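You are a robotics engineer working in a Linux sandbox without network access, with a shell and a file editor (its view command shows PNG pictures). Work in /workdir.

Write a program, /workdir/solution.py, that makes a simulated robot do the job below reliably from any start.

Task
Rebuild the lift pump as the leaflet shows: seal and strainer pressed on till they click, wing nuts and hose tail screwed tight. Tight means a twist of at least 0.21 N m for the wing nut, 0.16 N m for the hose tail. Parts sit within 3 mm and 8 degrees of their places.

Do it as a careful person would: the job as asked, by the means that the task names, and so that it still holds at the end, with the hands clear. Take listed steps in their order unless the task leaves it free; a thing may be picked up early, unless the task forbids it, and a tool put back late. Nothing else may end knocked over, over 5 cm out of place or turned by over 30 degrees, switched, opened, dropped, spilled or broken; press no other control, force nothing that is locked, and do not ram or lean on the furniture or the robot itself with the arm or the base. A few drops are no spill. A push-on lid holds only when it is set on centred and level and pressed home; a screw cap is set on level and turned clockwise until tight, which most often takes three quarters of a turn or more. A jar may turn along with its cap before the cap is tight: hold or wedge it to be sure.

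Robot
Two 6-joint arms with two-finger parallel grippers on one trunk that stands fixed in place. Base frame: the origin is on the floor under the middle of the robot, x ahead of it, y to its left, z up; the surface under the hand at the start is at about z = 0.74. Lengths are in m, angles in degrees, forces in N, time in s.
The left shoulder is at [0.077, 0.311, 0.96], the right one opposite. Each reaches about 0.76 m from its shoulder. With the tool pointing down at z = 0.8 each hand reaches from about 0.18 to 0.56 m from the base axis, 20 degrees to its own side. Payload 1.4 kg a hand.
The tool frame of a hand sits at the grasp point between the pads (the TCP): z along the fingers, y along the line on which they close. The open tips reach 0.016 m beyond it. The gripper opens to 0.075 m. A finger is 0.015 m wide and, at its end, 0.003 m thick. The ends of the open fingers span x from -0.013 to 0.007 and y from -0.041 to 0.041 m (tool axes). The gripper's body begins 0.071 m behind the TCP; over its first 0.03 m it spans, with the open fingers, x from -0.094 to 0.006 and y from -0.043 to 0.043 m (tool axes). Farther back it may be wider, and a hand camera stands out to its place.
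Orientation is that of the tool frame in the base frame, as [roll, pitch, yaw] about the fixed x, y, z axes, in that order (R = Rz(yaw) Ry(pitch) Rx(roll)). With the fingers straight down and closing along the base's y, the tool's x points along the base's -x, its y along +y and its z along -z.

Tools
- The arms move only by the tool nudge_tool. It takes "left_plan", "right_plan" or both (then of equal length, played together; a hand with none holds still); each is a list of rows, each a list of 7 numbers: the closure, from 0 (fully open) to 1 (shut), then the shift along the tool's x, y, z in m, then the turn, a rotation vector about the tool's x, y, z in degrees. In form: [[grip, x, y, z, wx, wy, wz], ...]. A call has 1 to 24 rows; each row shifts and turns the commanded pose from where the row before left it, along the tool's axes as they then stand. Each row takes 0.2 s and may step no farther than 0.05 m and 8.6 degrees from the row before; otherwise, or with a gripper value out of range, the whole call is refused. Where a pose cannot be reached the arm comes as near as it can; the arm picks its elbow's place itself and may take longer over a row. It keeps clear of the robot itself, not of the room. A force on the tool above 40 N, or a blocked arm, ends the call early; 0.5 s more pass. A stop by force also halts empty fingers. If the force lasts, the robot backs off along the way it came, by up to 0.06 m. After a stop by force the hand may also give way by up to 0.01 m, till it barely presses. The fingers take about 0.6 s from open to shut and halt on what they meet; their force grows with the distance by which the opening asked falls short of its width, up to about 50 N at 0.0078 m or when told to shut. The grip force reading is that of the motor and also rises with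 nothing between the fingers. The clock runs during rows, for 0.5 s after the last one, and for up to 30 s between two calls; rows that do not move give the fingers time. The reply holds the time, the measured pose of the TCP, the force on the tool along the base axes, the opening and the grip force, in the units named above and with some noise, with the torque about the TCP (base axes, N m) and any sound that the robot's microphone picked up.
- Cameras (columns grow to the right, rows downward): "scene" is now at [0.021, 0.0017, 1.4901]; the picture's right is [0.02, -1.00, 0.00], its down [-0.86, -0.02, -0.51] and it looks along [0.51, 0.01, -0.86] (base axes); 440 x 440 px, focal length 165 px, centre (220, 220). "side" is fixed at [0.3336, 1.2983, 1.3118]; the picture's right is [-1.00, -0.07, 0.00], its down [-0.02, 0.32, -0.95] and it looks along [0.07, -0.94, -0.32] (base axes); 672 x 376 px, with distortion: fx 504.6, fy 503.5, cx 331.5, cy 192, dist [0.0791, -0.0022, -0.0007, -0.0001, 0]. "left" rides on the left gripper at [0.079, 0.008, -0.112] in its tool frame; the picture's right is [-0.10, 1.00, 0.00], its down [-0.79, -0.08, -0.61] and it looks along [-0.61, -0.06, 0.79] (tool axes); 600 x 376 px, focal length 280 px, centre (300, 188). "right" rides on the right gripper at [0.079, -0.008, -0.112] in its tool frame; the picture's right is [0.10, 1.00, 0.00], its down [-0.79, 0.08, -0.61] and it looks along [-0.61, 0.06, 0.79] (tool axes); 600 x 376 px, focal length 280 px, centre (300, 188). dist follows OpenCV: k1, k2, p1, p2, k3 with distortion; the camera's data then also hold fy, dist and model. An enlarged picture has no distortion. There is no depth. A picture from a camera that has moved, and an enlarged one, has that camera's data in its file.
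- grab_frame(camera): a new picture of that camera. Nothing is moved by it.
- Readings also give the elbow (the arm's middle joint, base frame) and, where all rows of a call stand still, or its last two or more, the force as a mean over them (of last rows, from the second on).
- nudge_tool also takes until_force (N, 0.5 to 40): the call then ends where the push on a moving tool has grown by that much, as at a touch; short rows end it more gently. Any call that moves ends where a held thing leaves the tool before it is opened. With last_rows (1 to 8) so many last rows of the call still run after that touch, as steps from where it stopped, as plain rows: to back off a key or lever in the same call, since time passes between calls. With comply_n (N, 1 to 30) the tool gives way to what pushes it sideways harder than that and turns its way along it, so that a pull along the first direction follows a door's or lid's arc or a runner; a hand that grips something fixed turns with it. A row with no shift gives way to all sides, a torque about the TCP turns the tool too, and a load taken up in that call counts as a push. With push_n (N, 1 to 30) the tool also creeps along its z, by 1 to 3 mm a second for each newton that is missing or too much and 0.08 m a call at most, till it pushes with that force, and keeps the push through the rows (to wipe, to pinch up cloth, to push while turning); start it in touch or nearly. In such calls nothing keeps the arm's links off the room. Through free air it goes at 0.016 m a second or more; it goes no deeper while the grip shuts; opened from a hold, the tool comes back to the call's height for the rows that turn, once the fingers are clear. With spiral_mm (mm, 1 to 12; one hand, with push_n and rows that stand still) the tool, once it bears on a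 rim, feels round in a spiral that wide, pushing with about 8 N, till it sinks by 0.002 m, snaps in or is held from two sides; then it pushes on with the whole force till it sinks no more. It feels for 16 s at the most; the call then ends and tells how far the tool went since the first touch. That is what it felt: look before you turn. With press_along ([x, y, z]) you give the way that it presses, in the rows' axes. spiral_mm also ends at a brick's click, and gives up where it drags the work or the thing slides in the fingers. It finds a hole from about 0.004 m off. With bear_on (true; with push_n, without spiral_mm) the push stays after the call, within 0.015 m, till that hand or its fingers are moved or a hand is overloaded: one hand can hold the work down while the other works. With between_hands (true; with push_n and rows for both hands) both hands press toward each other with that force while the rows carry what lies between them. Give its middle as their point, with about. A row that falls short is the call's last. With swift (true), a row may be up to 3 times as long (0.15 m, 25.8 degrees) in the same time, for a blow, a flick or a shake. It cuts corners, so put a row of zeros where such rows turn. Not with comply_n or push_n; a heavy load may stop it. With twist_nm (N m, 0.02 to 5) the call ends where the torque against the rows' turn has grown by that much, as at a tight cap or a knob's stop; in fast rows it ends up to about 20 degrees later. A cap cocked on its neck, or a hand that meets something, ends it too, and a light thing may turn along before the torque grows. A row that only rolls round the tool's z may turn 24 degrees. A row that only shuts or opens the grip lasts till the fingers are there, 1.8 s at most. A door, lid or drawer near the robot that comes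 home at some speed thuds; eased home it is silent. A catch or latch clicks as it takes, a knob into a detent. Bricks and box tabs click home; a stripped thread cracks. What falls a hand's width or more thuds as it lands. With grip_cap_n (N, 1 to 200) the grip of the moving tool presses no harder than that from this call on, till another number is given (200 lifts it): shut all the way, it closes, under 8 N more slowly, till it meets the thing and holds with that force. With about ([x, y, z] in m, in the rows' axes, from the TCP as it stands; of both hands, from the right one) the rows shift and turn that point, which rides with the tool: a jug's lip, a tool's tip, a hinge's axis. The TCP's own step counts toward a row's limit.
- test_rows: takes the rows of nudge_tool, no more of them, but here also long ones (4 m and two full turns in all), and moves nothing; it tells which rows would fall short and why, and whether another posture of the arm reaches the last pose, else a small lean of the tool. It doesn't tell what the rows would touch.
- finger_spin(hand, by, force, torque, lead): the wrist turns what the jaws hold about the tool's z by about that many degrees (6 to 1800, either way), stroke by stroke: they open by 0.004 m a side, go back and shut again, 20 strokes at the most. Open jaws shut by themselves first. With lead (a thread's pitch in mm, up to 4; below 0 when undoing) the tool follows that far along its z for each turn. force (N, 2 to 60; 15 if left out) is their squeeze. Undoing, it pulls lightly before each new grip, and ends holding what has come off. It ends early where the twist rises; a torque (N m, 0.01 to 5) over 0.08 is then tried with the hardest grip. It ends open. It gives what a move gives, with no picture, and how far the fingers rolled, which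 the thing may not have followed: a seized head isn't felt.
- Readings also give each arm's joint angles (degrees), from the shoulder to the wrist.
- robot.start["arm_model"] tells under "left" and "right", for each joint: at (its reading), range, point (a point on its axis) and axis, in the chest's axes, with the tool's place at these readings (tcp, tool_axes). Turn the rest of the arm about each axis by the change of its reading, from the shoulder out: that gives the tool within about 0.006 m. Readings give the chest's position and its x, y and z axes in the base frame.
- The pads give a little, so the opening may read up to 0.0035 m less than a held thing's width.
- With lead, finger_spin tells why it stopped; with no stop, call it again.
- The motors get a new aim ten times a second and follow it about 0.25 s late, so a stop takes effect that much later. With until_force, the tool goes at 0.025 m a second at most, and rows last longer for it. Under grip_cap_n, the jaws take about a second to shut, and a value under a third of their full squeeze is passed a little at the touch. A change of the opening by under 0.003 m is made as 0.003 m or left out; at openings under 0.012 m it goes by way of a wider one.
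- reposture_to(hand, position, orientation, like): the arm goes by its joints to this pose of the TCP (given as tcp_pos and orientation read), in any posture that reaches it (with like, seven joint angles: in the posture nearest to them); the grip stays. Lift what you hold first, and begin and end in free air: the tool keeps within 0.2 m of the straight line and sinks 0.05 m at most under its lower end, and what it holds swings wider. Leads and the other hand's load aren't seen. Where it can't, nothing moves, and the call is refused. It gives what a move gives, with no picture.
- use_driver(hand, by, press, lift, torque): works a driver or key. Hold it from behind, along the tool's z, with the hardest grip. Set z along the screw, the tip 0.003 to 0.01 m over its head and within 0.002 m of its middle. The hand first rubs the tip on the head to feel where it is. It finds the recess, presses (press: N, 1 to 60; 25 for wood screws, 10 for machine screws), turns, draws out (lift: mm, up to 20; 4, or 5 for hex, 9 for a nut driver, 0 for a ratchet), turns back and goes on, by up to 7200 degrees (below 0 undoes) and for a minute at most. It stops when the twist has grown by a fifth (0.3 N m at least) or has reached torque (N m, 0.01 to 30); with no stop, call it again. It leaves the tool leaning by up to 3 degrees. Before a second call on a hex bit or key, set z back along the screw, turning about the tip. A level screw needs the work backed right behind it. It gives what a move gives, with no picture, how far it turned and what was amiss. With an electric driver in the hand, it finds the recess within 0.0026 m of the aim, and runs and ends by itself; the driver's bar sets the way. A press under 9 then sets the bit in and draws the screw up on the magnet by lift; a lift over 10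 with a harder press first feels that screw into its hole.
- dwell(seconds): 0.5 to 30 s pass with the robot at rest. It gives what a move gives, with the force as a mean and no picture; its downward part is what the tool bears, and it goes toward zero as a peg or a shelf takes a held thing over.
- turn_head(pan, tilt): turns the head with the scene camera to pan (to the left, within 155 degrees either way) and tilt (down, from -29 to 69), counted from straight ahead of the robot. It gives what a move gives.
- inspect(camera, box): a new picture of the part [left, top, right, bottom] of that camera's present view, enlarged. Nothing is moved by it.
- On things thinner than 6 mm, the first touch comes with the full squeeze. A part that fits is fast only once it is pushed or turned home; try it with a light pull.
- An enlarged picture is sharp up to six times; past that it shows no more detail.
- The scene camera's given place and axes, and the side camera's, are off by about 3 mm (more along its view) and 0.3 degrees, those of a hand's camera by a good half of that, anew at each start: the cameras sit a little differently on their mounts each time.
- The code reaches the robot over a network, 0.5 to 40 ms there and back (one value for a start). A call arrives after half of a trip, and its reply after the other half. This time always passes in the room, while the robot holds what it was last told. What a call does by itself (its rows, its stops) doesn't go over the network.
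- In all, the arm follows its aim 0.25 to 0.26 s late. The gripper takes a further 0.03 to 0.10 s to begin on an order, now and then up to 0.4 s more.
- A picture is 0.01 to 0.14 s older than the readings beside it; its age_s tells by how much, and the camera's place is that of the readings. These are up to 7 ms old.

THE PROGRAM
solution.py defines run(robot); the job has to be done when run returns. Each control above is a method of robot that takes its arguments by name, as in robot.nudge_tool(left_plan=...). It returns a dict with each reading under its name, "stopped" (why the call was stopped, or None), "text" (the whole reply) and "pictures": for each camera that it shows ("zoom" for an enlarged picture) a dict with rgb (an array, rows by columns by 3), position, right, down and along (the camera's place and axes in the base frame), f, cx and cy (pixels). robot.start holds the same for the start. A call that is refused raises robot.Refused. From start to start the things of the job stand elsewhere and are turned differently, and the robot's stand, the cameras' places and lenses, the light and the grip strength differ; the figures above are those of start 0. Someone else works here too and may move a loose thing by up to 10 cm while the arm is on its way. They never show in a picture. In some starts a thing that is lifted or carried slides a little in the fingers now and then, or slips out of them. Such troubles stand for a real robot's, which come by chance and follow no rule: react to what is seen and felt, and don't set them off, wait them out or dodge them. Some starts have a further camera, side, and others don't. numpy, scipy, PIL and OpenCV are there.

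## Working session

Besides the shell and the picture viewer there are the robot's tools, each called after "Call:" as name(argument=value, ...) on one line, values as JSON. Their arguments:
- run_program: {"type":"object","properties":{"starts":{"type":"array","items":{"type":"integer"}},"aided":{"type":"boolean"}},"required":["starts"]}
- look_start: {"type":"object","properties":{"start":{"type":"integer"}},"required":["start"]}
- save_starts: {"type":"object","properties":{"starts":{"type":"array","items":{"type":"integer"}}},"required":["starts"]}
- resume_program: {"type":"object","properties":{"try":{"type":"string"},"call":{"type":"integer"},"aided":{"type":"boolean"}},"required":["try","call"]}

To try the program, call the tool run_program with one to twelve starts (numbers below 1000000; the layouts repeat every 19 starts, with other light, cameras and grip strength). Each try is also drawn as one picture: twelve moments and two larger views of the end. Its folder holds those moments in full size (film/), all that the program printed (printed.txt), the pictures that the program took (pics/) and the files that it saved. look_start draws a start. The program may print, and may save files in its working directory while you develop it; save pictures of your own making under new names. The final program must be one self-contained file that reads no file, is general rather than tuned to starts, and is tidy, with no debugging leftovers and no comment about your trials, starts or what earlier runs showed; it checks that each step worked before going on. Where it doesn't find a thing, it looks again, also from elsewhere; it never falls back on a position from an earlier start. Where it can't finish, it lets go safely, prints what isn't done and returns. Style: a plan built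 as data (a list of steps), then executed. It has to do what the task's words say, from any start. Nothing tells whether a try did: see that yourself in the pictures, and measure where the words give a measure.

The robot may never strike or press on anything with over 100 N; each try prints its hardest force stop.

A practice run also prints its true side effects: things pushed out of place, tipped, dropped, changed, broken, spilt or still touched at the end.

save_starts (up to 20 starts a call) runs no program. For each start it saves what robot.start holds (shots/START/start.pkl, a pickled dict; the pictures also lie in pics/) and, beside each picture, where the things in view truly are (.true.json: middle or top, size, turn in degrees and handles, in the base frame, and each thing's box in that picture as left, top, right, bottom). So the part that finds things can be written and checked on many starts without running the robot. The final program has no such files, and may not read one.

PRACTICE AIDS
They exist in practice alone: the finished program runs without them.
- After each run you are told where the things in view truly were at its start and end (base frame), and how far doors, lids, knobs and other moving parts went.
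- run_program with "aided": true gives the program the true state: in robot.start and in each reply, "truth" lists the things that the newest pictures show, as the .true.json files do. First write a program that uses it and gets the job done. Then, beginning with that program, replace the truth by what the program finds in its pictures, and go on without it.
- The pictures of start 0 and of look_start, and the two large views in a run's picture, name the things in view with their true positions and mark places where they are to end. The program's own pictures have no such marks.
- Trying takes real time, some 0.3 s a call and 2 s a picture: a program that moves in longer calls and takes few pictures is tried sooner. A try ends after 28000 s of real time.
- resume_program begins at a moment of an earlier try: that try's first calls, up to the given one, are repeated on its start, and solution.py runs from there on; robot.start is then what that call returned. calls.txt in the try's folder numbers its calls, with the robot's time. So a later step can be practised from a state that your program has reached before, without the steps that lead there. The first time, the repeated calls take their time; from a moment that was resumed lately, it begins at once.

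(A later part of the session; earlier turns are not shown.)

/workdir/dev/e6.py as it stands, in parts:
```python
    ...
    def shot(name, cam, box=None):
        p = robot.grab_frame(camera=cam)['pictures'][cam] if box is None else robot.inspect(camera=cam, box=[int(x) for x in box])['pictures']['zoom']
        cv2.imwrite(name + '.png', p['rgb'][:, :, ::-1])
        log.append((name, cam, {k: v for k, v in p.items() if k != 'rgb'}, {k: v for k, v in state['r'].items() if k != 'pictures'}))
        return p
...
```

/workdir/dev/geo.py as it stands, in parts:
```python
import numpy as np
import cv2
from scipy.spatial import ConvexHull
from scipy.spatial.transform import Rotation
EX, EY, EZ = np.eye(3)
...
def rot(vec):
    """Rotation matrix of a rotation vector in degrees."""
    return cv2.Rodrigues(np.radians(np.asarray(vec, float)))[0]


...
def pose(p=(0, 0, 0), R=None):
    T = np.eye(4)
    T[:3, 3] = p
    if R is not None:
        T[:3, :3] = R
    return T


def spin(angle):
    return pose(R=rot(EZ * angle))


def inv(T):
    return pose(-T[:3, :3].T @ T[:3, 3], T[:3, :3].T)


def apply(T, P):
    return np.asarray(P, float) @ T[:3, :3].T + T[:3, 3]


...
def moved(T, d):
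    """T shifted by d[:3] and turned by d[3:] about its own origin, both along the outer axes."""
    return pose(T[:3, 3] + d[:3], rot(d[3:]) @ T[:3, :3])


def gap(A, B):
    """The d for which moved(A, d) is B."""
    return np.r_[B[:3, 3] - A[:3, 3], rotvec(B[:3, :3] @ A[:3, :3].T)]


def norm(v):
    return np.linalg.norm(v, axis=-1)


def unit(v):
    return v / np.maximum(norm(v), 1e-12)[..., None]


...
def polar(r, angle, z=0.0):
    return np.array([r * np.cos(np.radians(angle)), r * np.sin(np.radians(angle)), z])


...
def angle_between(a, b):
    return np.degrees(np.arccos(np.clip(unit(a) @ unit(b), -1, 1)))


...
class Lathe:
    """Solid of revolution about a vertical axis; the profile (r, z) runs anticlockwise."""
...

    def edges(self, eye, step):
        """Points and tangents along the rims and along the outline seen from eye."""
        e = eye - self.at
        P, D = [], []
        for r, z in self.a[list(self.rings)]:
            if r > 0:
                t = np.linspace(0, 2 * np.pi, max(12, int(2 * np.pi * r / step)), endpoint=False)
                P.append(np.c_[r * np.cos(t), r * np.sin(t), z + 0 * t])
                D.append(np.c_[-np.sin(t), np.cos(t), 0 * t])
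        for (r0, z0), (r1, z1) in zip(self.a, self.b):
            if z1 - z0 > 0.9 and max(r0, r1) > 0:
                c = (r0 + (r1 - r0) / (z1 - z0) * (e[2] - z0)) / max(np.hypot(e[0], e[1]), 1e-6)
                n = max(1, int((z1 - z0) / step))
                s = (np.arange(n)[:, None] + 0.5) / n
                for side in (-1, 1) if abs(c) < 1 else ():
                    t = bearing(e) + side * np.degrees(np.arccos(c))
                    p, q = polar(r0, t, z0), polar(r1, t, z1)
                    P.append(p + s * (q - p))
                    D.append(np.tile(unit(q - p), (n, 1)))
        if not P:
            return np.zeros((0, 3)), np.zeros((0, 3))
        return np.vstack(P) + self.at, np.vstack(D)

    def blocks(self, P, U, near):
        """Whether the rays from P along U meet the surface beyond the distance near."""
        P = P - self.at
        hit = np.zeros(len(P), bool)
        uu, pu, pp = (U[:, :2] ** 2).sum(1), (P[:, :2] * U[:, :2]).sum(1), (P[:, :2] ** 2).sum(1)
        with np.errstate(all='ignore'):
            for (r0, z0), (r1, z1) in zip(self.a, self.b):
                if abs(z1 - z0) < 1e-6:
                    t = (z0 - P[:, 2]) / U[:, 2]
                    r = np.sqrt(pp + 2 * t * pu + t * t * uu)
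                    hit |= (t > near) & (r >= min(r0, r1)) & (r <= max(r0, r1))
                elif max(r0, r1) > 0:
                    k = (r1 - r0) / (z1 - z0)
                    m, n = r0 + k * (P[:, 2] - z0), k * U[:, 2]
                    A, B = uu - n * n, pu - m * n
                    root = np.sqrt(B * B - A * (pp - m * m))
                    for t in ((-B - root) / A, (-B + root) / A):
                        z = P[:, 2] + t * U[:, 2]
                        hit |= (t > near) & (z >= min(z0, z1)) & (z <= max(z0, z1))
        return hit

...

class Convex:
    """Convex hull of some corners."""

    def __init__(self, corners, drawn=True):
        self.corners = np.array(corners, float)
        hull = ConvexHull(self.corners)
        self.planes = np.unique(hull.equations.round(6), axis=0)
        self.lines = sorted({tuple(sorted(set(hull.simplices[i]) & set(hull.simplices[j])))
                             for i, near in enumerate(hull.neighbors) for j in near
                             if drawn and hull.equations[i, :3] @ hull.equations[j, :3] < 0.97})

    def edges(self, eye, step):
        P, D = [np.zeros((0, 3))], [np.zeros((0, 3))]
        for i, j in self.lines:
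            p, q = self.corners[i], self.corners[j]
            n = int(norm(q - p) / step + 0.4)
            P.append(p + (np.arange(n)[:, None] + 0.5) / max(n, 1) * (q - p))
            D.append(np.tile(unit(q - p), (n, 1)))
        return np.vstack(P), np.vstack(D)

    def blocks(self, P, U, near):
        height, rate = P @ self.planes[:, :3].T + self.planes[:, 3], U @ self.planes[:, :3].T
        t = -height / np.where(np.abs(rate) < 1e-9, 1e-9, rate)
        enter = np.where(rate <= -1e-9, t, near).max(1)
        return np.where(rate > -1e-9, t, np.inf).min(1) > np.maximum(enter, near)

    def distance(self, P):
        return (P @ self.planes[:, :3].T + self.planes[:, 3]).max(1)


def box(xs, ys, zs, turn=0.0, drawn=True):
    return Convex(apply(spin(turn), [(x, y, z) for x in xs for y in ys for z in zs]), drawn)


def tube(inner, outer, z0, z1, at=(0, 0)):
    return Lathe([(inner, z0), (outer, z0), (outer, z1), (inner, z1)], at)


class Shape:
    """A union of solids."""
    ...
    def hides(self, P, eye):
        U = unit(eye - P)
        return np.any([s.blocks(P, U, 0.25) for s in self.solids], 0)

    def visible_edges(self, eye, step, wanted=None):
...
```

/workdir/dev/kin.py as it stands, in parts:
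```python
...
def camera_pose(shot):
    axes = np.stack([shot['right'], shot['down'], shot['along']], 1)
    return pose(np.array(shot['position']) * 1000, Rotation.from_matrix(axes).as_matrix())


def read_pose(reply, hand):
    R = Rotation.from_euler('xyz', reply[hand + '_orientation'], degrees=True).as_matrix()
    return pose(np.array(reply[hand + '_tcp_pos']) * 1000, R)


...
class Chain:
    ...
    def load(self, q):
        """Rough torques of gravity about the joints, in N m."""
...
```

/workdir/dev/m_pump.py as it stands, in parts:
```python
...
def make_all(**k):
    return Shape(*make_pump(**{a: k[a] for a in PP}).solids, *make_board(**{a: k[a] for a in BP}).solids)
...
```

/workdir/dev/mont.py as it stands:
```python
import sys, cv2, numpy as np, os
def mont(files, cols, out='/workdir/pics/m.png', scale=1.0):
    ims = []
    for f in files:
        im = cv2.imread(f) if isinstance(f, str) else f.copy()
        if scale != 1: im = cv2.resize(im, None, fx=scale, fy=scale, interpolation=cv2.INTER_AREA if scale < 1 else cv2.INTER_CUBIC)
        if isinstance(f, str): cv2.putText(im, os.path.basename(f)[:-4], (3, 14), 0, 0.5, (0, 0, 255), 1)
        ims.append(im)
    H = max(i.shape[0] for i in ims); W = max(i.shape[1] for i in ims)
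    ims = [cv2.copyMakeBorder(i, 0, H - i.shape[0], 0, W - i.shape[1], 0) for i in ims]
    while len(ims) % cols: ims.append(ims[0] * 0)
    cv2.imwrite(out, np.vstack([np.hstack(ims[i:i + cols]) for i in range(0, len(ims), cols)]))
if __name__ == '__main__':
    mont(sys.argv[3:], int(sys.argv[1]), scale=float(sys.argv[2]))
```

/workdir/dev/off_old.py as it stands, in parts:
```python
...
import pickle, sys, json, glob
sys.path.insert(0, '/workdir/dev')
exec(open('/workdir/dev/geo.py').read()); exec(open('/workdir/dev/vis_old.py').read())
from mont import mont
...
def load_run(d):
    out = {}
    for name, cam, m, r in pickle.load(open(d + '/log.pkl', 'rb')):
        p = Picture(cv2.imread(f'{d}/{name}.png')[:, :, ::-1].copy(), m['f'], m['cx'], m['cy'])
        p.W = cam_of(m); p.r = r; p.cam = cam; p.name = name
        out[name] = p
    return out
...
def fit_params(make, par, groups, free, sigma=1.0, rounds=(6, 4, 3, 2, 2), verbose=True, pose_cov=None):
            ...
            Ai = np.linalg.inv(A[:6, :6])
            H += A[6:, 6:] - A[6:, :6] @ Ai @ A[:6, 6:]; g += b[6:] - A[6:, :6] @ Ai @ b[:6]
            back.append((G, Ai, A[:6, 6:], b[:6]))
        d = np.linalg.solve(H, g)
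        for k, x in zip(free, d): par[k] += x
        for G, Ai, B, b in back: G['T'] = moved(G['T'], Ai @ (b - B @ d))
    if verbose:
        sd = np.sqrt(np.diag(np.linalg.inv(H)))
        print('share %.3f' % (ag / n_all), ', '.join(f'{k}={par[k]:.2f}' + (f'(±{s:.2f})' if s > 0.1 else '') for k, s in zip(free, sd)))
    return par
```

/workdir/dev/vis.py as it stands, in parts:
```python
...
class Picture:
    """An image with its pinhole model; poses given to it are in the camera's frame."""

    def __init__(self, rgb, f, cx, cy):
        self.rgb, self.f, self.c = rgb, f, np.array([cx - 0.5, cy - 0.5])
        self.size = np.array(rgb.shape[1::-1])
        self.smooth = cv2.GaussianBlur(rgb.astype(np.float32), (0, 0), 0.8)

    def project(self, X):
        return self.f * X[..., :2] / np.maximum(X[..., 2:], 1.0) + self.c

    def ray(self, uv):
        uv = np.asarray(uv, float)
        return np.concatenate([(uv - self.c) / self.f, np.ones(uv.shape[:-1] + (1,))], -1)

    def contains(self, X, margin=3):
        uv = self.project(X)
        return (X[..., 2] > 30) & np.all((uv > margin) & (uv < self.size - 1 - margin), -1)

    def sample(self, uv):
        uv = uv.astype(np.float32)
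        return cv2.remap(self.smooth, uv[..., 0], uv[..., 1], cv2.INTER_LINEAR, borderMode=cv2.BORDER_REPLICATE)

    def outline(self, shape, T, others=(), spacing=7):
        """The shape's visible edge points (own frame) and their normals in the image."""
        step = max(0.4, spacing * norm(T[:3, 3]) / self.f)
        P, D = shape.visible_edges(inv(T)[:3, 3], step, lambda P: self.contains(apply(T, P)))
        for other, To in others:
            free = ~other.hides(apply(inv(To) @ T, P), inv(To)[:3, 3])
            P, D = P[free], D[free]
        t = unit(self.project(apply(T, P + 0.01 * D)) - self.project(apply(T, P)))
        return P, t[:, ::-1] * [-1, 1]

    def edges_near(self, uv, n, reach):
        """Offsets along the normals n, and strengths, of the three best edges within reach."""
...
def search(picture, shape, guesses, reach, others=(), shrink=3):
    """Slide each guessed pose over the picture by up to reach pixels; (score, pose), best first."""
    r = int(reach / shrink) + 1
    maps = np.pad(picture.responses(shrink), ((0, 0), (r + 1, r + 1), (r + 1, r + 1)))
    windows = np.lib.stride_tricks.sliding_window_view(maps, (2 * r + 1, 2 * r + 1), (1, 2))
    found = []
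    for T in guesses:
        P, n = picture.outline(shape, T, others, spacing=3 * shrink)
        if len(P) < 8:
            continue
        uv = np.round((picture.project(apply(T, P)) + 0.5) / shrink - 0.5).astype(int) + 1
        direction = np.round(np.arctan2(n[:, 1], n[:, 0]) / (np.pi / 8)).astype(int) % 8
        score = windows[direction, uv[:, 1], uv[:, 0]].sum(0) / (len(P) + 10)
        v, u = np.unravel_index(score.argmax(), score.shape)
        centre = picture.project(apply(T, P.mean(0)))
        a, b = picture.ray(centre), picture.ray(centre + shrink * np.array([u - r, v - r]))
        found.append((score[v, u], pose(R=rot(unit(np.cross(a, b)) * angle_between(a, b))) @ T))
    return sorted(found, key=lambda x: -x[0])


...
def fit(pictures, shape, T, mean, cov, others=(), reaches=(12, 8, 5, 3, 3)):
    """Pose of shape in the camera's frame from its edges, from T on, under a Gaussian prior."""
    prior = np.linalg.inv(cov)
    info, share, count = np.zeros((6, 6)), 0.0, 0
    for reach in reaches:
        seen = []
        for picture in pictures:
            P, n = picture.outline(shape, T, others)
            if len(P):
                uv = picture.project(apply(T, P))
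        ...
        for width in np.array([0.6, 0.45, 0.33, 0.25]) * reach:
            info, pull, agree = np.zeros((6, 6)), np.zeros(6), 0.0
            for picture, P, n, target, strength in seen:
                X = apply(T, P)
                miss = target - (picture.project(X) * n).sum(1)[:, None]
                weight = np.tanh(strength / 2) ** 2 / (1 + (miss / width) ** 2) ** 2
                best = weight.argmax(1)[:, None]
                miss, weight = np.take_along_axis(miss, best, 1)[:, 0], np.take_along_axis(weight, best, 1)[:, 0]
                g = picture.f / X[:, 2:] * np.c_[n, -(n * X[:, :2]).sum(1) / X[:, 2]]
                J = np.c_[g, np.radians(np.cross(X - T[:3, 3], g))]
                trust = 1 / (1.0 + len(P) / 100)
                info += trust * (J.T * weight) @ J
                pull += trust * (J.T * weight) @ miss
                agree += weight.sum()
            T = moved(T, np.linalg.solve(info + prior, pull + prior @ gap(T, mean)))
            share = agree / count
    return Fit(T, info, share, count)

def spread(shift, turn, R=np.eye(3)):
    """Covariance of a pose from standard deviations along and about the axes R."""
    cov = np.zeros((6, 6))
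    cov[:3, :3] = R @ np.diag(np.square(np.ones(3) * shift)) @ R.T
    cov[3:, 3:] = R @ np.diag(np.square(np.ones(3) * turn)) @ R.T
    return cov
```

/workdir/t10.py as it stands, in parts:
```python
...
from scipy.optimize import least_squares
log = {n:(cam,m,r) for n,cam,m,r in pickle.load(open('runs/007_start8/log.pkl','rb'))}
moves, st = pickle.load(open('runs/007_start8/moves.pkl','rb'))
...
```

```bash
cd /workdir/dev; python3 - <<'E'
s=open('vis_old.py').read()
s=s.replace('''    """An image with its pinhole model; poses given to it are in the camera's frame."""

    def __init__(self, rgb, f, cx, cy):
        self.rgb, self.f, self.c = rgb, f, np.array([cx - 0.5, cy - 0.5])
        self.size = np.array(rgb.shape[1::-1])
        self.smooth = cv2.GaussianBlur(rgb.astype(np.float32), (0, 0), 0.8)

    def project(self, X):
        return self.f * X[..., :2] / np.maximum(X[..., 2:], 1.0) + self.c

    def ray(self, uv):
        uv = np.asarray(uv, float)
        return np.concatenate([(uv - self.c) / self.f, np.ones(uv.shape[:-1] + (1,))], -1)

    def contains(self, X, margin=3):
        uv = self.project(X)
        return (X[..., 2] > 30) & np.all((uv > margin) & (uv < self.size - 1 - margin), -1)
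''','''    """An image with its pinhole model; at is the camera's pose in the frame that is worked in."""

    def __init__(self, shot, at):
        self.f, self.c, self.at = shot['f'], np.array([shot['cx'], shot['cy']]) - 0.5, at
        self.size = np.array(shot['rgb'].shape[1::-1])
        self.smooth = cv2.GaussianBlur(shot['rgb'].astype(np.float32), (0, 0), 0.8)

    def placed(self, at):
        twin = copy.copy(self)
        twin.at = at
        return twin

    def local(self, X):
        return (X - self.at[:3, 3]) @ self.at[:3, :3]

    def project(self, X):
        X = self.local(X)
        return self.f * X[..., :2] / np.maximum(X[..., 2:], 1.0) + self.c

    def ray(self, uv):
        return np.r_[(uv - self.c) / self.f, 1] @ self.at[:3, :3].T

    def contains(self, X, margin=3):
        uv = self.project(X)
        return (self.local(X)[..., 2] > 30) & np.all((uv > margin) & (uv < self.size - 1 - margin), -1)
''')
s=s.replace('''        step = max(0.4, spacing * norm(T[:3, 3]) / self.f)
        P, D = shape.visible_edges(inv(T)[:3, 3], step, lambda P: self.contains(apply(T, P)))
        for other, To in others:
            free = ~other.hides(apply(inv(To) @ T, P), inv(To)[:3, 3])
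''','''        eye = (inv(T) @ self.at)[:3, 3]
        P, D = shape.visible_edges(eye, max(0.4, spacing * norm(eye) / self.f), lambda P: self.contains(apply(T, P)))
        for other, To in others:
            free = ~other.hides(apply(inv(To) @ T, P), (inv(To) @ self.at)[:3, 3])
''')
s=s.replace('''        found.append((score[v, u], pose(R=rot(unit(np.cross(a, b)) * angle_between(a, b))) @ T))
''','''        swing = moved(picture.at, np.r_[0, 0, 0, unit(np.cross(a, b)) * angle_between(a, b)]) @ inv(picture.at)
        found.append((score[v, u], swing @ T))
''')
s=s.replace('''"""Pose of shape in the camera's frame from its edges,''','''"""Pose of shape from its edges in the pictures,''')
s=s.replace('''                g = picture.f / X[:, 2:] * np.c_[n, -(n * X[:, :2]).sum(1) / X[:, 2]]
''','''                C = picture.local(X)
                g = (picture.f / C[:, 2:] * np.c_[n, -(n * C[:, :2]).sum(1) / C[:, 2]]) @ picture.at[:3, :3].T
''')
open('vis.py','w').write(s)
s=open('geo.py').read().replace('import numpy as np\nimport cv2\n','import copy\n\nimport cv2\nimport numpy as np\n')
open('geo.py','w').write(s)
E
cat > models.py <<'E'


# ---------------------------------------------------------------- the kit and the hand

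TABLE_TOP, BOARD_TOP = 740.0, 754.0
STUDS = (-90, 30, 150)
STUD_CIRCLE, STUD_TOP = 44.0, 85.7
OUTLET = (0.0, 62.0)

BOARD = Shape(
    box((-125, 125), (-290, 290), (TABLE_TOP - BOARD_TOP, 0)),
    *[tube(0, 2.3, -1, 5.4, (-75, y)) for y in (-110, -172, -234)],
    tube(7.2, 11.3, -1, 8.7, (-75, 245)), tube(0, 9.3, -1, 3.5, (50, 255)), tube(0, 19.8, -1, 3.5, (50, -150)))

PUMP = Shape(
    box((-46.2, 46.2), (-54.7, 54.7), (0, 6.8)),
    *[box(xs, (-64.4, 64.4), (0, 6.3)) for xs in ((-54.4, -46.3), (46.3, 54.4))],
    *[box((-54.4, 54.4), ys, (0, 6.3)) for ys in ((-64.4, -56.4), (56.4, 64.4))],
    Lathe([(0, 6), (36, 6), (36, 40), (33.9, 41.1), (0, 41.1)]),
    Lathe([(0, 40), (28.9, 40), (28.9, 66), (22, 66), (22, 56.4), (0, 56.4)]),
    Lathe([(0, 55), (3.95, 55), (3.95, 77), (0, 77)], rings=()),
    tube(0, 13, 50.4, 73.8, OUTLET), tube(8.2, 9.9, 73, 84.2, OUTLET), box((-7.9, 7.9), (25, 52), (50.4, 64)),
    *[solid for a in STUDS for solid in (
        tube(0, 7.9, 50.4, 66, polar(STUD_CIRCLE, a)), box((25, STUD_CIRCLE), (-6.9, 6.9), (50.4, 66), a),
        Lathe([(0, 65), (2.9, 65), (2.9, STUD_TOP - 0.9), (2, STUD_TOP), (0, STUD_TOP)], polar(STUD_CIRCLE, a), (3,)))])

KIT = Shape(*PUMP.solids, *BOARD.solids)


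def ears(width, height):
    return [solid for a in STUDS for solid in (tube(3.6, 8, 0, height, polar(STUD_CIRCLE, a)),
                                               box((26, 39), (-width / 2, width / 2), (0, height), a))]


def vanes():
    solids = []
    for turn in range(0, 360, 60):
        line = [polar(r, a + turn) for r, a in ((7, 38), (13.5, 43.8), (19.7, 56.4))]
        for p, q in zip(line, line[1:]):
            side = np.cross(unit(q - p), EZ) * 0.76
            solids.append(Convex([end + s * side + z * EZ for end in (p, q) for s in (-1, 1) for z in (1, 9.3)]))
    return solids


class Part:
    """A kind of loose part, upright on its origin.

    period: the turn about z after which it looks the same (10 for a round one).
    pinches: (bearing of the tool in the part's frame, width, height) of the ways to hold it.
    """

    def __init__(self, name, solids, radius, height, period, pinches, squeeze=50):
        self.name, self.shape, self.radius, self.height = name, Shape(*solids), radius, height
        self.period, self.pinches, self.squeeze = period, pinches, squeeze
        self.spins = np.array([spin(a) for a in range(0, 360, period)])


WING = [(5.2, 2.7), (12.6, 6.4), (14.4, 12.6), (13.4, 18.9), (8.7, 19), (4.8, 8)]
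BARBS = [(7, 13), (7, 18.5), (8, 18.5), (7, 24.2), (8, 24.2), (7, 29.8), (8, 29.8), (7, 35.5)]

SEAL = Part('seal', [Lathe([(4.25, 0), (10, 0), (10, 2.65), (10, 4.74), (10, 7.5), (5, 7.5), (4.25, 6.75)])],
            10, 7.5, 10, [(0, 20, 5.5)])
IMPELLER = Part('impeller', [tube(4.22, 20, 0, 2.25), tube(4.22, 8, 1, 15), box((-4, 4), (-4.9, -2.87), (1, 14.999)), *vanes()],
                20, 15, 360, [(a, 16, 13.5) for a in range(0, 360, 15)])
GASKET = Part('gasket', [tube(22, 29, 0, 3.5), *ears(10, 3.5)],
              52, 3.5, 120, [(a + d, 58, 1.75) for a in (30, 90) for d in (-6, 0, 6)])
COVER = Part('cover', [Lathe([(9.9, 0), (29, 0), (29, 6.5), (26.8, 6.5), (26.8, 9.6), (13.9, 9.6), (13.9, 23.5), (9.9, 23.5)]),
                       *ears(12, 6.5)],
             52, 23.5, 120, [(a, 27.8, 18) for a in range(0, 120, 15)])
NUT = Part('wing nut', [tube(3.3, 7, 0, 8.5), *[Convex([(s * x, y, z) for x, z in WING for y in (-2.2, 2.2)]) for s in (-1, 1)]],
           14.4, 19, 180, [(0, 14, 6), (90, 28.8, 12.6)])
STRAINER = Part('strainer', [Lathe([(0, 12.5), (14.4, 12.5), (14.4, 1), (15.2, 0), (17, 0), (17, 19.5), (14.5, 22), (0, 22)])],
                17, 22, 10, [(0, 34, 11)])
POPPET = Part('poppet', [Lathe([(0, 0), (6, 0), (7, 1), (7, 14.7), (4, 17.8), (4, 37), (3, 38), (0, 38)])],
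              7, 38, 10, [(0, 8, 31)])
TAIL = Part('hose tail', [Lathe([(4.7, 10), (10.5, 10), (10.5, 0), (14.7, 0), (14.7, 8), (14.7, 13), *BARBS, (4.7, 35.5)],
                                rings=(0, 2, 3, 4, 5, 13, 14))],
            14.7, 35.5, 10, [(0, 29.4, 8), (0, 16, 27)])

FINGER = [(16, -4, 2.7), (-13, -32, 7.4), (-48, -94, 22), (-62, -94, 26)]


def hand_shape(opening):
    """What the hand hides from its own camera."""
    solids = [box((-94, 8), (-70, 70), (-110, -60), drawn=False)]
    for side in (-1, 1):
        cuts = [[(x, side * (opening / 2 + y), z) for x in (back, 6.5) for y in (-0.3, thick + 0.5)] for z, back, thick in FINGER]
        solids += [Convex(a + b, drawn=False) for a, b in zip(cuts, cuts[1:])]
    return Shape(*solids)


def open_fingers():
    """The edges that the hand's camera sees of the wide open fingers."""
    outer = [(6.4, 39.7, 13.7), (6.4, 44.5, -12.8), (6.4, 59.3, -48)]
    inner = [(6.4, 37, 13.7), (-6.5, 37, 13.7), (-40.5, 38.4, -27)]
    return Shape(*[Wire(np.array(outer[::-1] + inner) * (1, side, 1)) for side in (-1, 1)])


def hand_balls(opening):
    """Balls (x, y, z, radius) in the tool frame that stand for the hand when clearances are reckoned."""
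    zs, backs, thicks = np.array(FINGER[::-1]).T
    balls = [(86, y, -120, 12) for y in (-8, 8)] + [(x, 0, -116, 10) for x in (10, 35, 60)]
    balls += [(x, y, -82, 20) for x in (-80, -45, -10) for y in (-45, -15, 15, 45)]
    balls += [(-50, 0, -120, 36), (-44, 0, -185, 70)]
    for z in (16, 13.5, 11, 8, 4, 0, -5, -11, -18, -26, -35, -45, -58):
        back, thick, step = np.interp(z, zs, backs), np.interp(z, zs, thicks), 3 + (16 - z) / 7
        for x in np.linspace(back, 6.5, int((6.5 - back) / step) + 2):
            balls += [(x, side * (opening / 2 + y), z, (step - 3) / 3) for side in (-1, 1) for y in (0, thick)]
    return np.array(balls)
E
python3 - <<'E'
s=open('geo.py').read()
s=s.replace('''class Convex:
    """Convex hull of some corners."""
''','''class Wire:
    """A line through some corners, which hides nothing."""

    def __init__(self, corners):
        self.corners = np.array(corners, float)
        self.lines = [(i, i + 1) for i in range(len(corners) - 1)]

    def edges(self, eye, step):
        P, D = [np.zeros((0, 3))], [np.zeros((0, 3))]
        for i, j in self.lines:
            p, q = self.corners[i], self.corners[j]
            n = int(norm(q - p) / step + 0.4)
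            P.append(p + (np.arange(n)[:, None] + 0.5) / max(n, 1) * (q - p))
            D.append(np.tile(unit(q - p), (n, 1)))
        return np.vstack(P), np.vstack(D)

    def blocks(self, P, U, near):
        return np.zeros(len(P), bool)

    def distance(self, P):
        return np.full(len(P), np.inf)


class Convex(Wire):
    """Convex hull of some corners."""
''')
a=s.index('    def edges(self, eye, step):\n        P, D = [np.zeros((0, 3))], [np.zeros((0, 3))]', s.index('class Convex'))
b=s.index('    def blocks', a)
s=s[:a]+s[b:]
s=s.replace('''        self.corners = np.array(corners, float)
        hull = ConvexHull''','''        super().__init__(corners)
        hull = ConvexHull''')
open('geo.py','w').write(s)
E
cat > off.py <<'E'
# offline helpers
import pickle, sys, json, glob, time, os
sys.path.insert(0, '/workdir/dev')
for _f in ('geo', 'vis', 'kin', 'models', 'arm', 'plan', 'find', 'job'):
    if os.path.exists(f'/workdir/dev/{_f}.py'): exec(compile(open(f'/workdir/dev/{_f}.py').read(), f'/workdir/dev/{_f}.py', 'exec'))
from mont import mont
np.set_printoptions(precision=2, suppress=True, linewidth=170)
def load_old(d):
    out = {}
    for name, cam, m, r in pickle.load(open(d + '/log.pkl', 'rb')):
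        p = Picture(dict(m, rgb=cv2.imread(f'{d}/{name}.png')[:, :, ::-1].copy()), camera_pose(m))
        p.r = r; p.cam = cam; p.name = name
        out[name] = p
    return out
def draw(p, items, scale=1, others=(), spacing=5):
    im = cv2.resize(np.clip(p.smooth, 0, 255).astype(np.uint8)[:, :, ::-1], None, fx=scale, fy=scale, interpolation=cv2.INTER_CUBIC)
    for k, (shape, T) in enumerate(items):
        P, n = p.outline(shape, T, others, spacing=spacing)
        for u in (p.project(apply(T, P)) + 0.5) * scale - 0.5:
            cv2.circle(im, tuple(np.round(u * 16).astype(int)), 10, [(255, 0, 255), (0, 255, 0), (255, 255, 0), (0, 0, 255)][k % 4], -1, cv2.LINE_AA, 4)
    return im
def all_edges(shape, eye, step):
    return np.vstack([s.edges(eye, step)[0] for s in shape.solids])
def fit_params(make, par, groups, free, sigma=1.0, rounds=(6, 4, 3, 2, 2), verbose=True):
    """groups: list of dict(pics, T, others, mean, cov). Joint GN on poses and shape parameters."""
    from scipy.spatial import cKDTree
    par = dict(par); p0 = dict(par); m = len(free)
    for reach in rounds:
        shape = make(**par)
        pert = [make(**{**par, k: par[k] + 1e-4}) for k in free]
        H = np.eye(m) / sigma ** 2; g = np.array([p0[k] - par[k] for k in free]) / sigma ** 2
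        back = []; ag = 0; n_all = 0
        for G in groups:
            T = G['T']; A = np.zeros((6 + m, 6 + m)); b = np.zeros(6 + m)
            for p in G['pics']:
                P, n = p.outline(shape, T, G.get('others', ()), spacing=4)
                if len(P) < 5: continue
                eye = (inv(T) @ p.at)[:3, 3]; step = max(0.4, 4 * norm(eye) / p.f)
                E0 = all_edges(shape, eye, step); idx = cKDTree(E0).query(P)[1]
                X = apply(T, P); uv = p.project(X); C = p.local(X)
                off, st = p.edges_near(uv, n, reach + 1)
                w = np.tanh(st / 2) ** 2 / (1 + (off / (0.45 * reach)) ** 2) ** 2
                bi = w.argmax(1)[:, None]; miss = np.take_along_axis(off, bi, 1)[:, 0]; w = np.take_along_axis(w, bi, 1)[:, 0]
                gg = (p.f / C[:, 2:] * np.c_[n, -(n * C[:, :2]).sum(1) / C[:, 2]]) @ p.at[:3, :3].T
                Js = []
                for s in pert:
                    E1 = all_edges(s, eye, step)
                    d = (E1[idx] - P) if len(E1) == len(E0) else E1[cKDTree(E1).query(P)[1]] - P
                    d[norm(d) > 0.01] = 0
                    Js.append(((d @ T[:3, :3].T) * gg).sum(1) / 1e-4)
                J = np.c_[gg, np.radians(np.cross(X - T[:3, 3], gg)), np.array(Js).T]
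                A += (J.T * w) @ J; b += (J.T * w) @ miss; ag += w.sum(); n_all += len(w)
            pr = np.linalg.inv(G['cov']) if 'cov' in G else np.eye(6) * 0.01
            A[:6, :6] += pr
            if 'mean' in G: b[:6] += pr @ gap(T, G['mean'])
            Ai = np.linalg.inv(A[:6, :6])
            H += A[6:, 6:] - A[6:, :6] @ Ai @ A[:6, 6:]; g += b[6:] - A[6:, :6] @ Ai @ b[:6]
            back.append((G, Ai, A[:6, 6:], b[:6]))
        d = np.linalg.solve(H, g)
        for k, x in zip(free, d): par[k] += x
        for G, Ai, B, b in back: G['T'] = moved(G['T'], Ai @ (b - B @ d))
    if verbose:
        sd = np.sqrt(np.diag(np.linalg.inv(H)))
        print('share %.3f' % (ag / n_all), ', '.join(f'{k}={par[k]:.2f}' + (f'(±{s:.2f})' if s > 0.1 else '') for k, s in zip(free, sd)))
    return par
E
cd ..; cat > t20.py <<'E'
exec(open('dev/off.py').read())
R=load_old('runs/007_start8'); B=pose([395,20,754]); ims=[]
cal=pickle.load(open('cal8b.pkl','rb'))
for n,T,_ in cal[::8][:6]:
    p=R[n+'_z'] if n+'_z' in R else R[n+'_full']; p=p.placed(B@inv(T))
    f=fit([p],KIT,B,B,spread(2,.5)); ims.append(draw(p,[(KIT,f.T)])); print(f.share)
mont(ims,3)
E
python3 t20.py
```

```text
0.7053688229459211
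0.6722472023876537
0.6662508864431187
0.6876370106106805
0.5710508808048078
0.6383894221394516
```

View /workdir/pics/m.png

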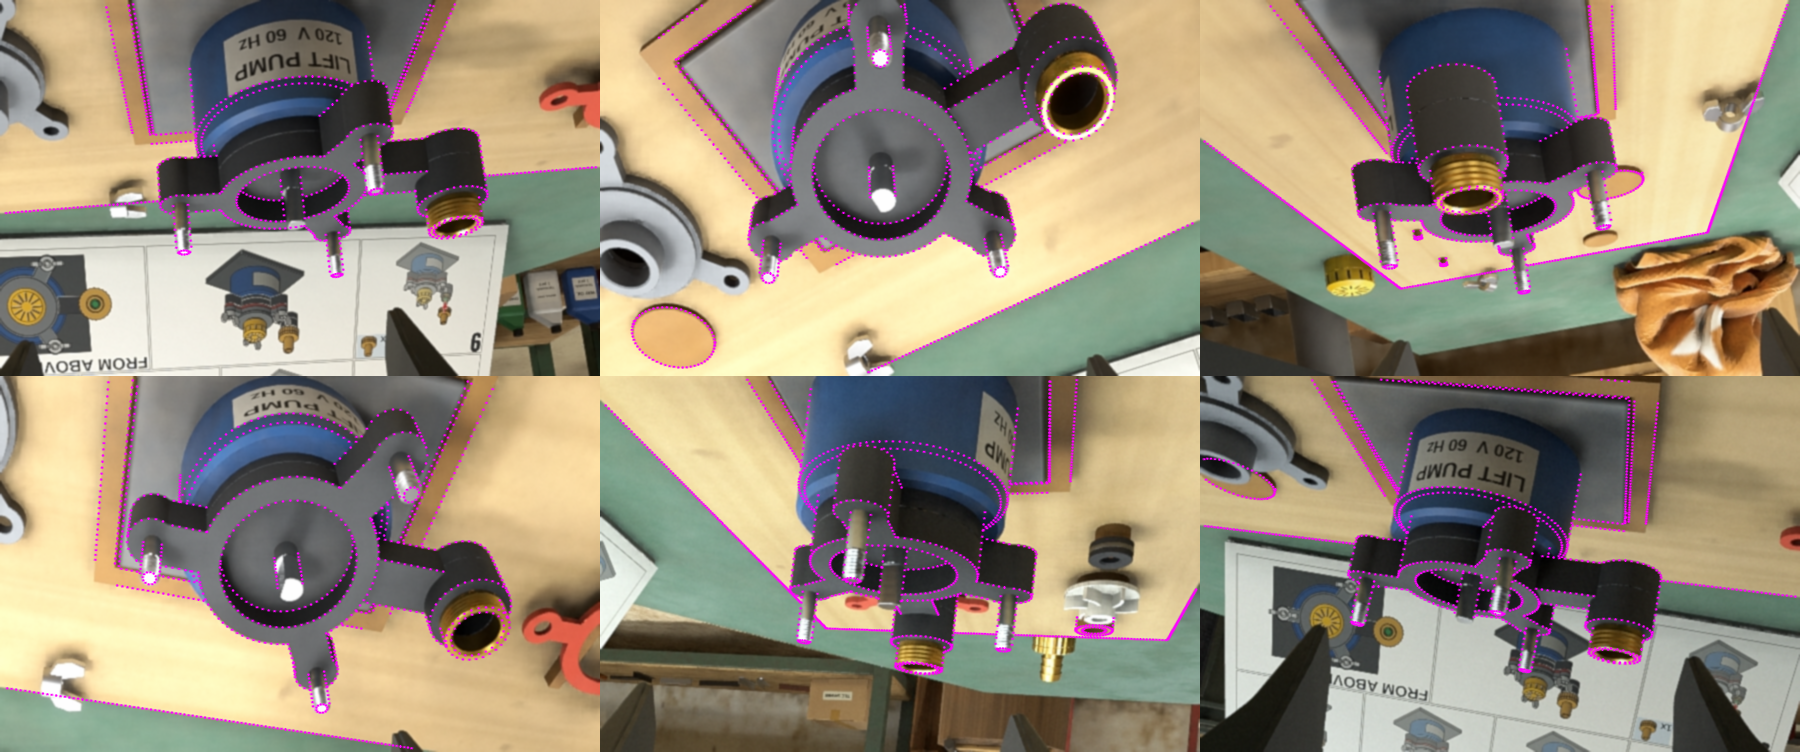

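```bash
cd /workdir; cat > t21.py <<'E'
exec(open('dev/off.py').read()); exec(open('dev/m_pump.py').read())
R=load_old('runs/007_start8'); B=pose([395,20,754]); ims=[]
cal=pickle.load(open('cal8b.pkl','rb')); par=pickle.load(open('par.pkl','rb'))
par.update(bz=42.5,br2=33,bz2=46,shz=80.5,sx=50,sy=-240,srr=12.5,ssz=3.5)
def mk(**k):
    S=list(make_all(**k).solids); S[7]=Lathe([(0,55),(k['shr'],55),(k['shr'],k['shz']-0.8),(k['shr']-0.8,k['shz']),(0,k['shz'])],rings=(2,)); return Shape(*S)
G=[]
for n,T,_ in cal:
    ps=[R[n+s].placed(B@inv(T)) for s in ('_z','_full') if n+s in R]
    if len(ps)==2: G.append(dict(pics=ps,T=B,others=[(hand_shape(75),ps[0].at@inv(inv(read_pose(ps[0].r,ps[0].cam))@R[n+'_full'].at))]))
G=G[::2]
par=fit_params(mk,par,G,['bz','br2','bz2','shz','sx','sy','srr','ssz','sz','tz','tb','cz','br','shr'],sigma=3,rounds=(5,4,3,2,2))
mont([draw(g['pics'][0],[(mk(**par),g['T'])],scale=1.5)[:,150:750] for g in G[:24:4]],3)
E
python3 t21.py
```

```text
share 0.714 bz=40.25, br2=32.53, bz2=45.97, shz=78.93, sx=48.44(±0.54), sy=-242.23(±0.78), srr=11.58(±0.34), ssz=3.34(±0.48), sz=85.79, tz=84.28, tb=8.33, cz=56.39, br=36.02, shr=3.94
```

View /workdir/pics/m.png

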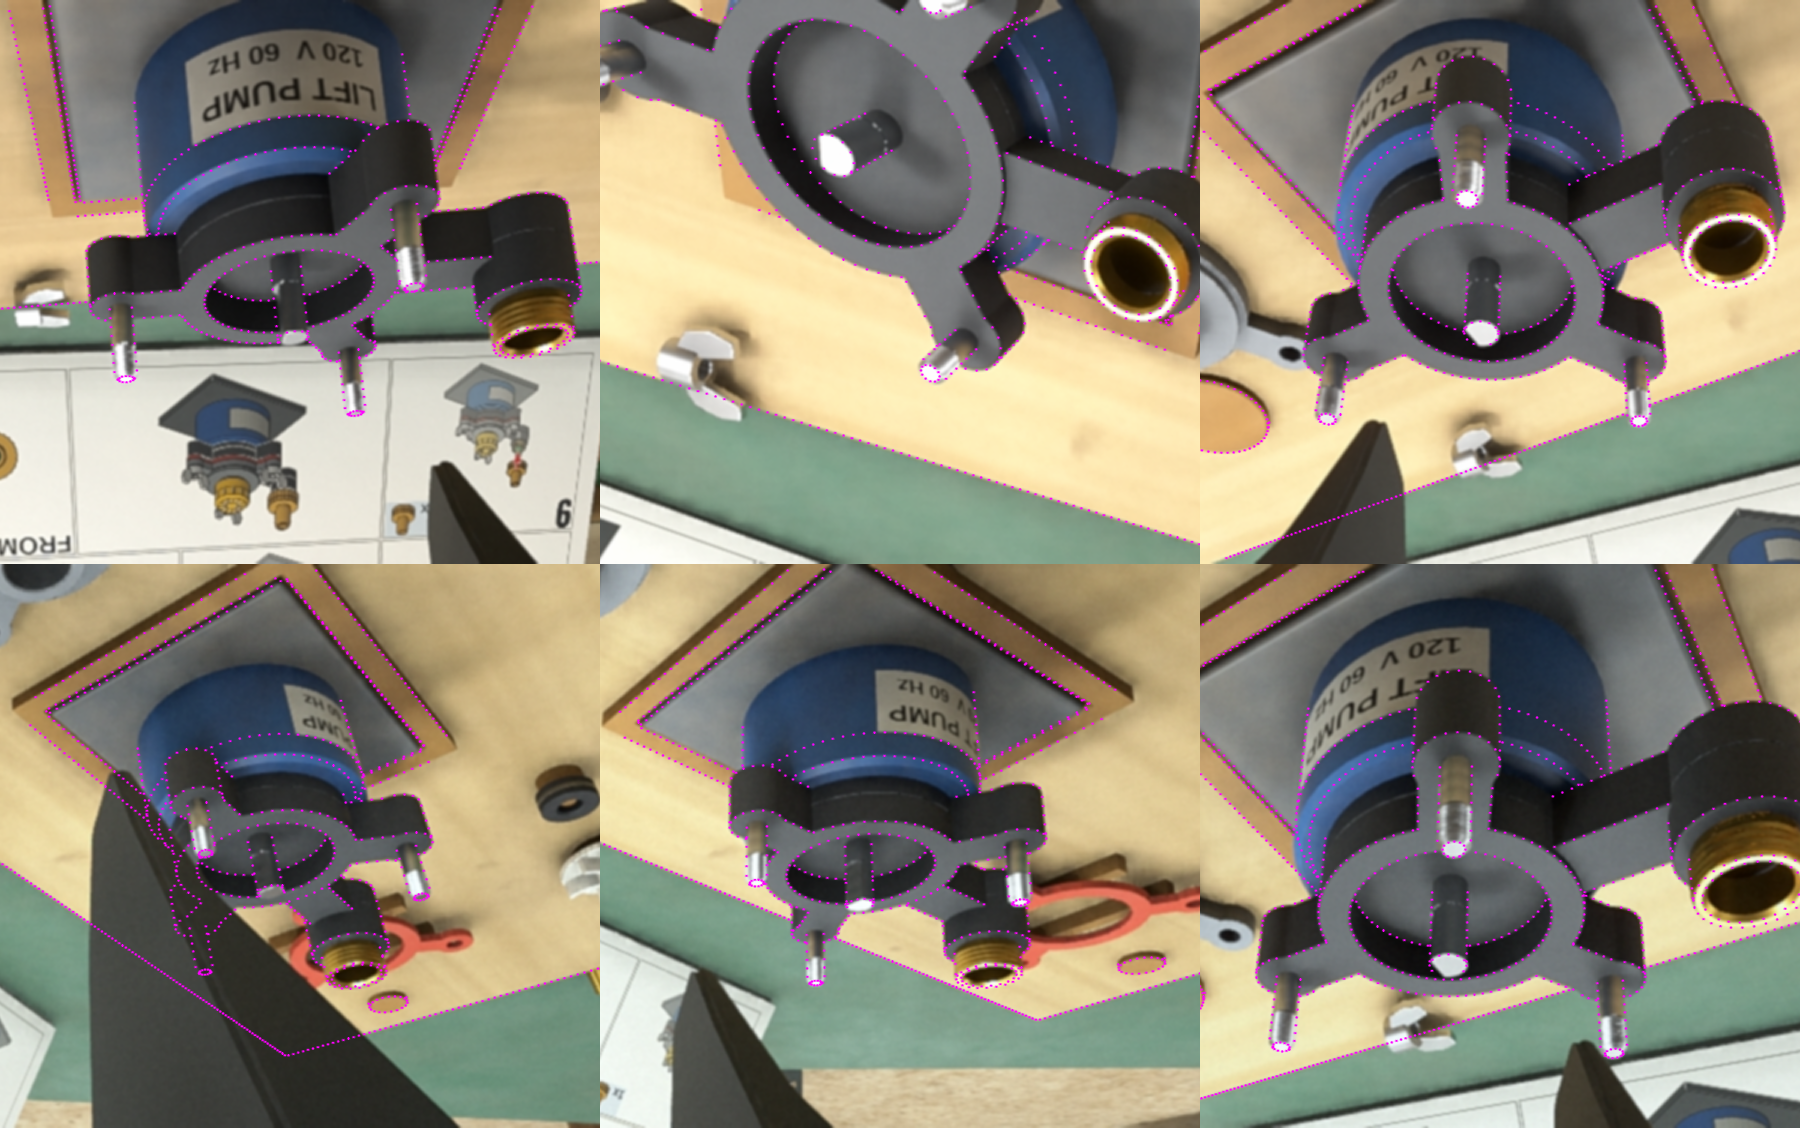

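```bash
cd /workdir; sed -i 's/bz=42.5,br2=33,bz2=46,shz=80.5,sx=50,sy=-240,srr=12.5,ssz=3.5/bz=47.5,br2=33,bz2=50,shz=80.2,sx=50,sy=-242,srr=12,ssz=3.5,tz=83.5/; s/rounds=(5,4,3,2,2)/rounds=(3,3,2,2)/' t21.py; python3 t21.py
```

```text
share 0.741 bz=48.15, br2=33.90, bz2=50.29, shz=78.97, sx=48.88(±0.54), sy=-243.44(±0.80), srr=11.80(±0.36), ssz=3.46(±0.46), sz=85.79, tz=84.08, tb=8.28, cz=56.39, br=35.95, shr=3.94
```

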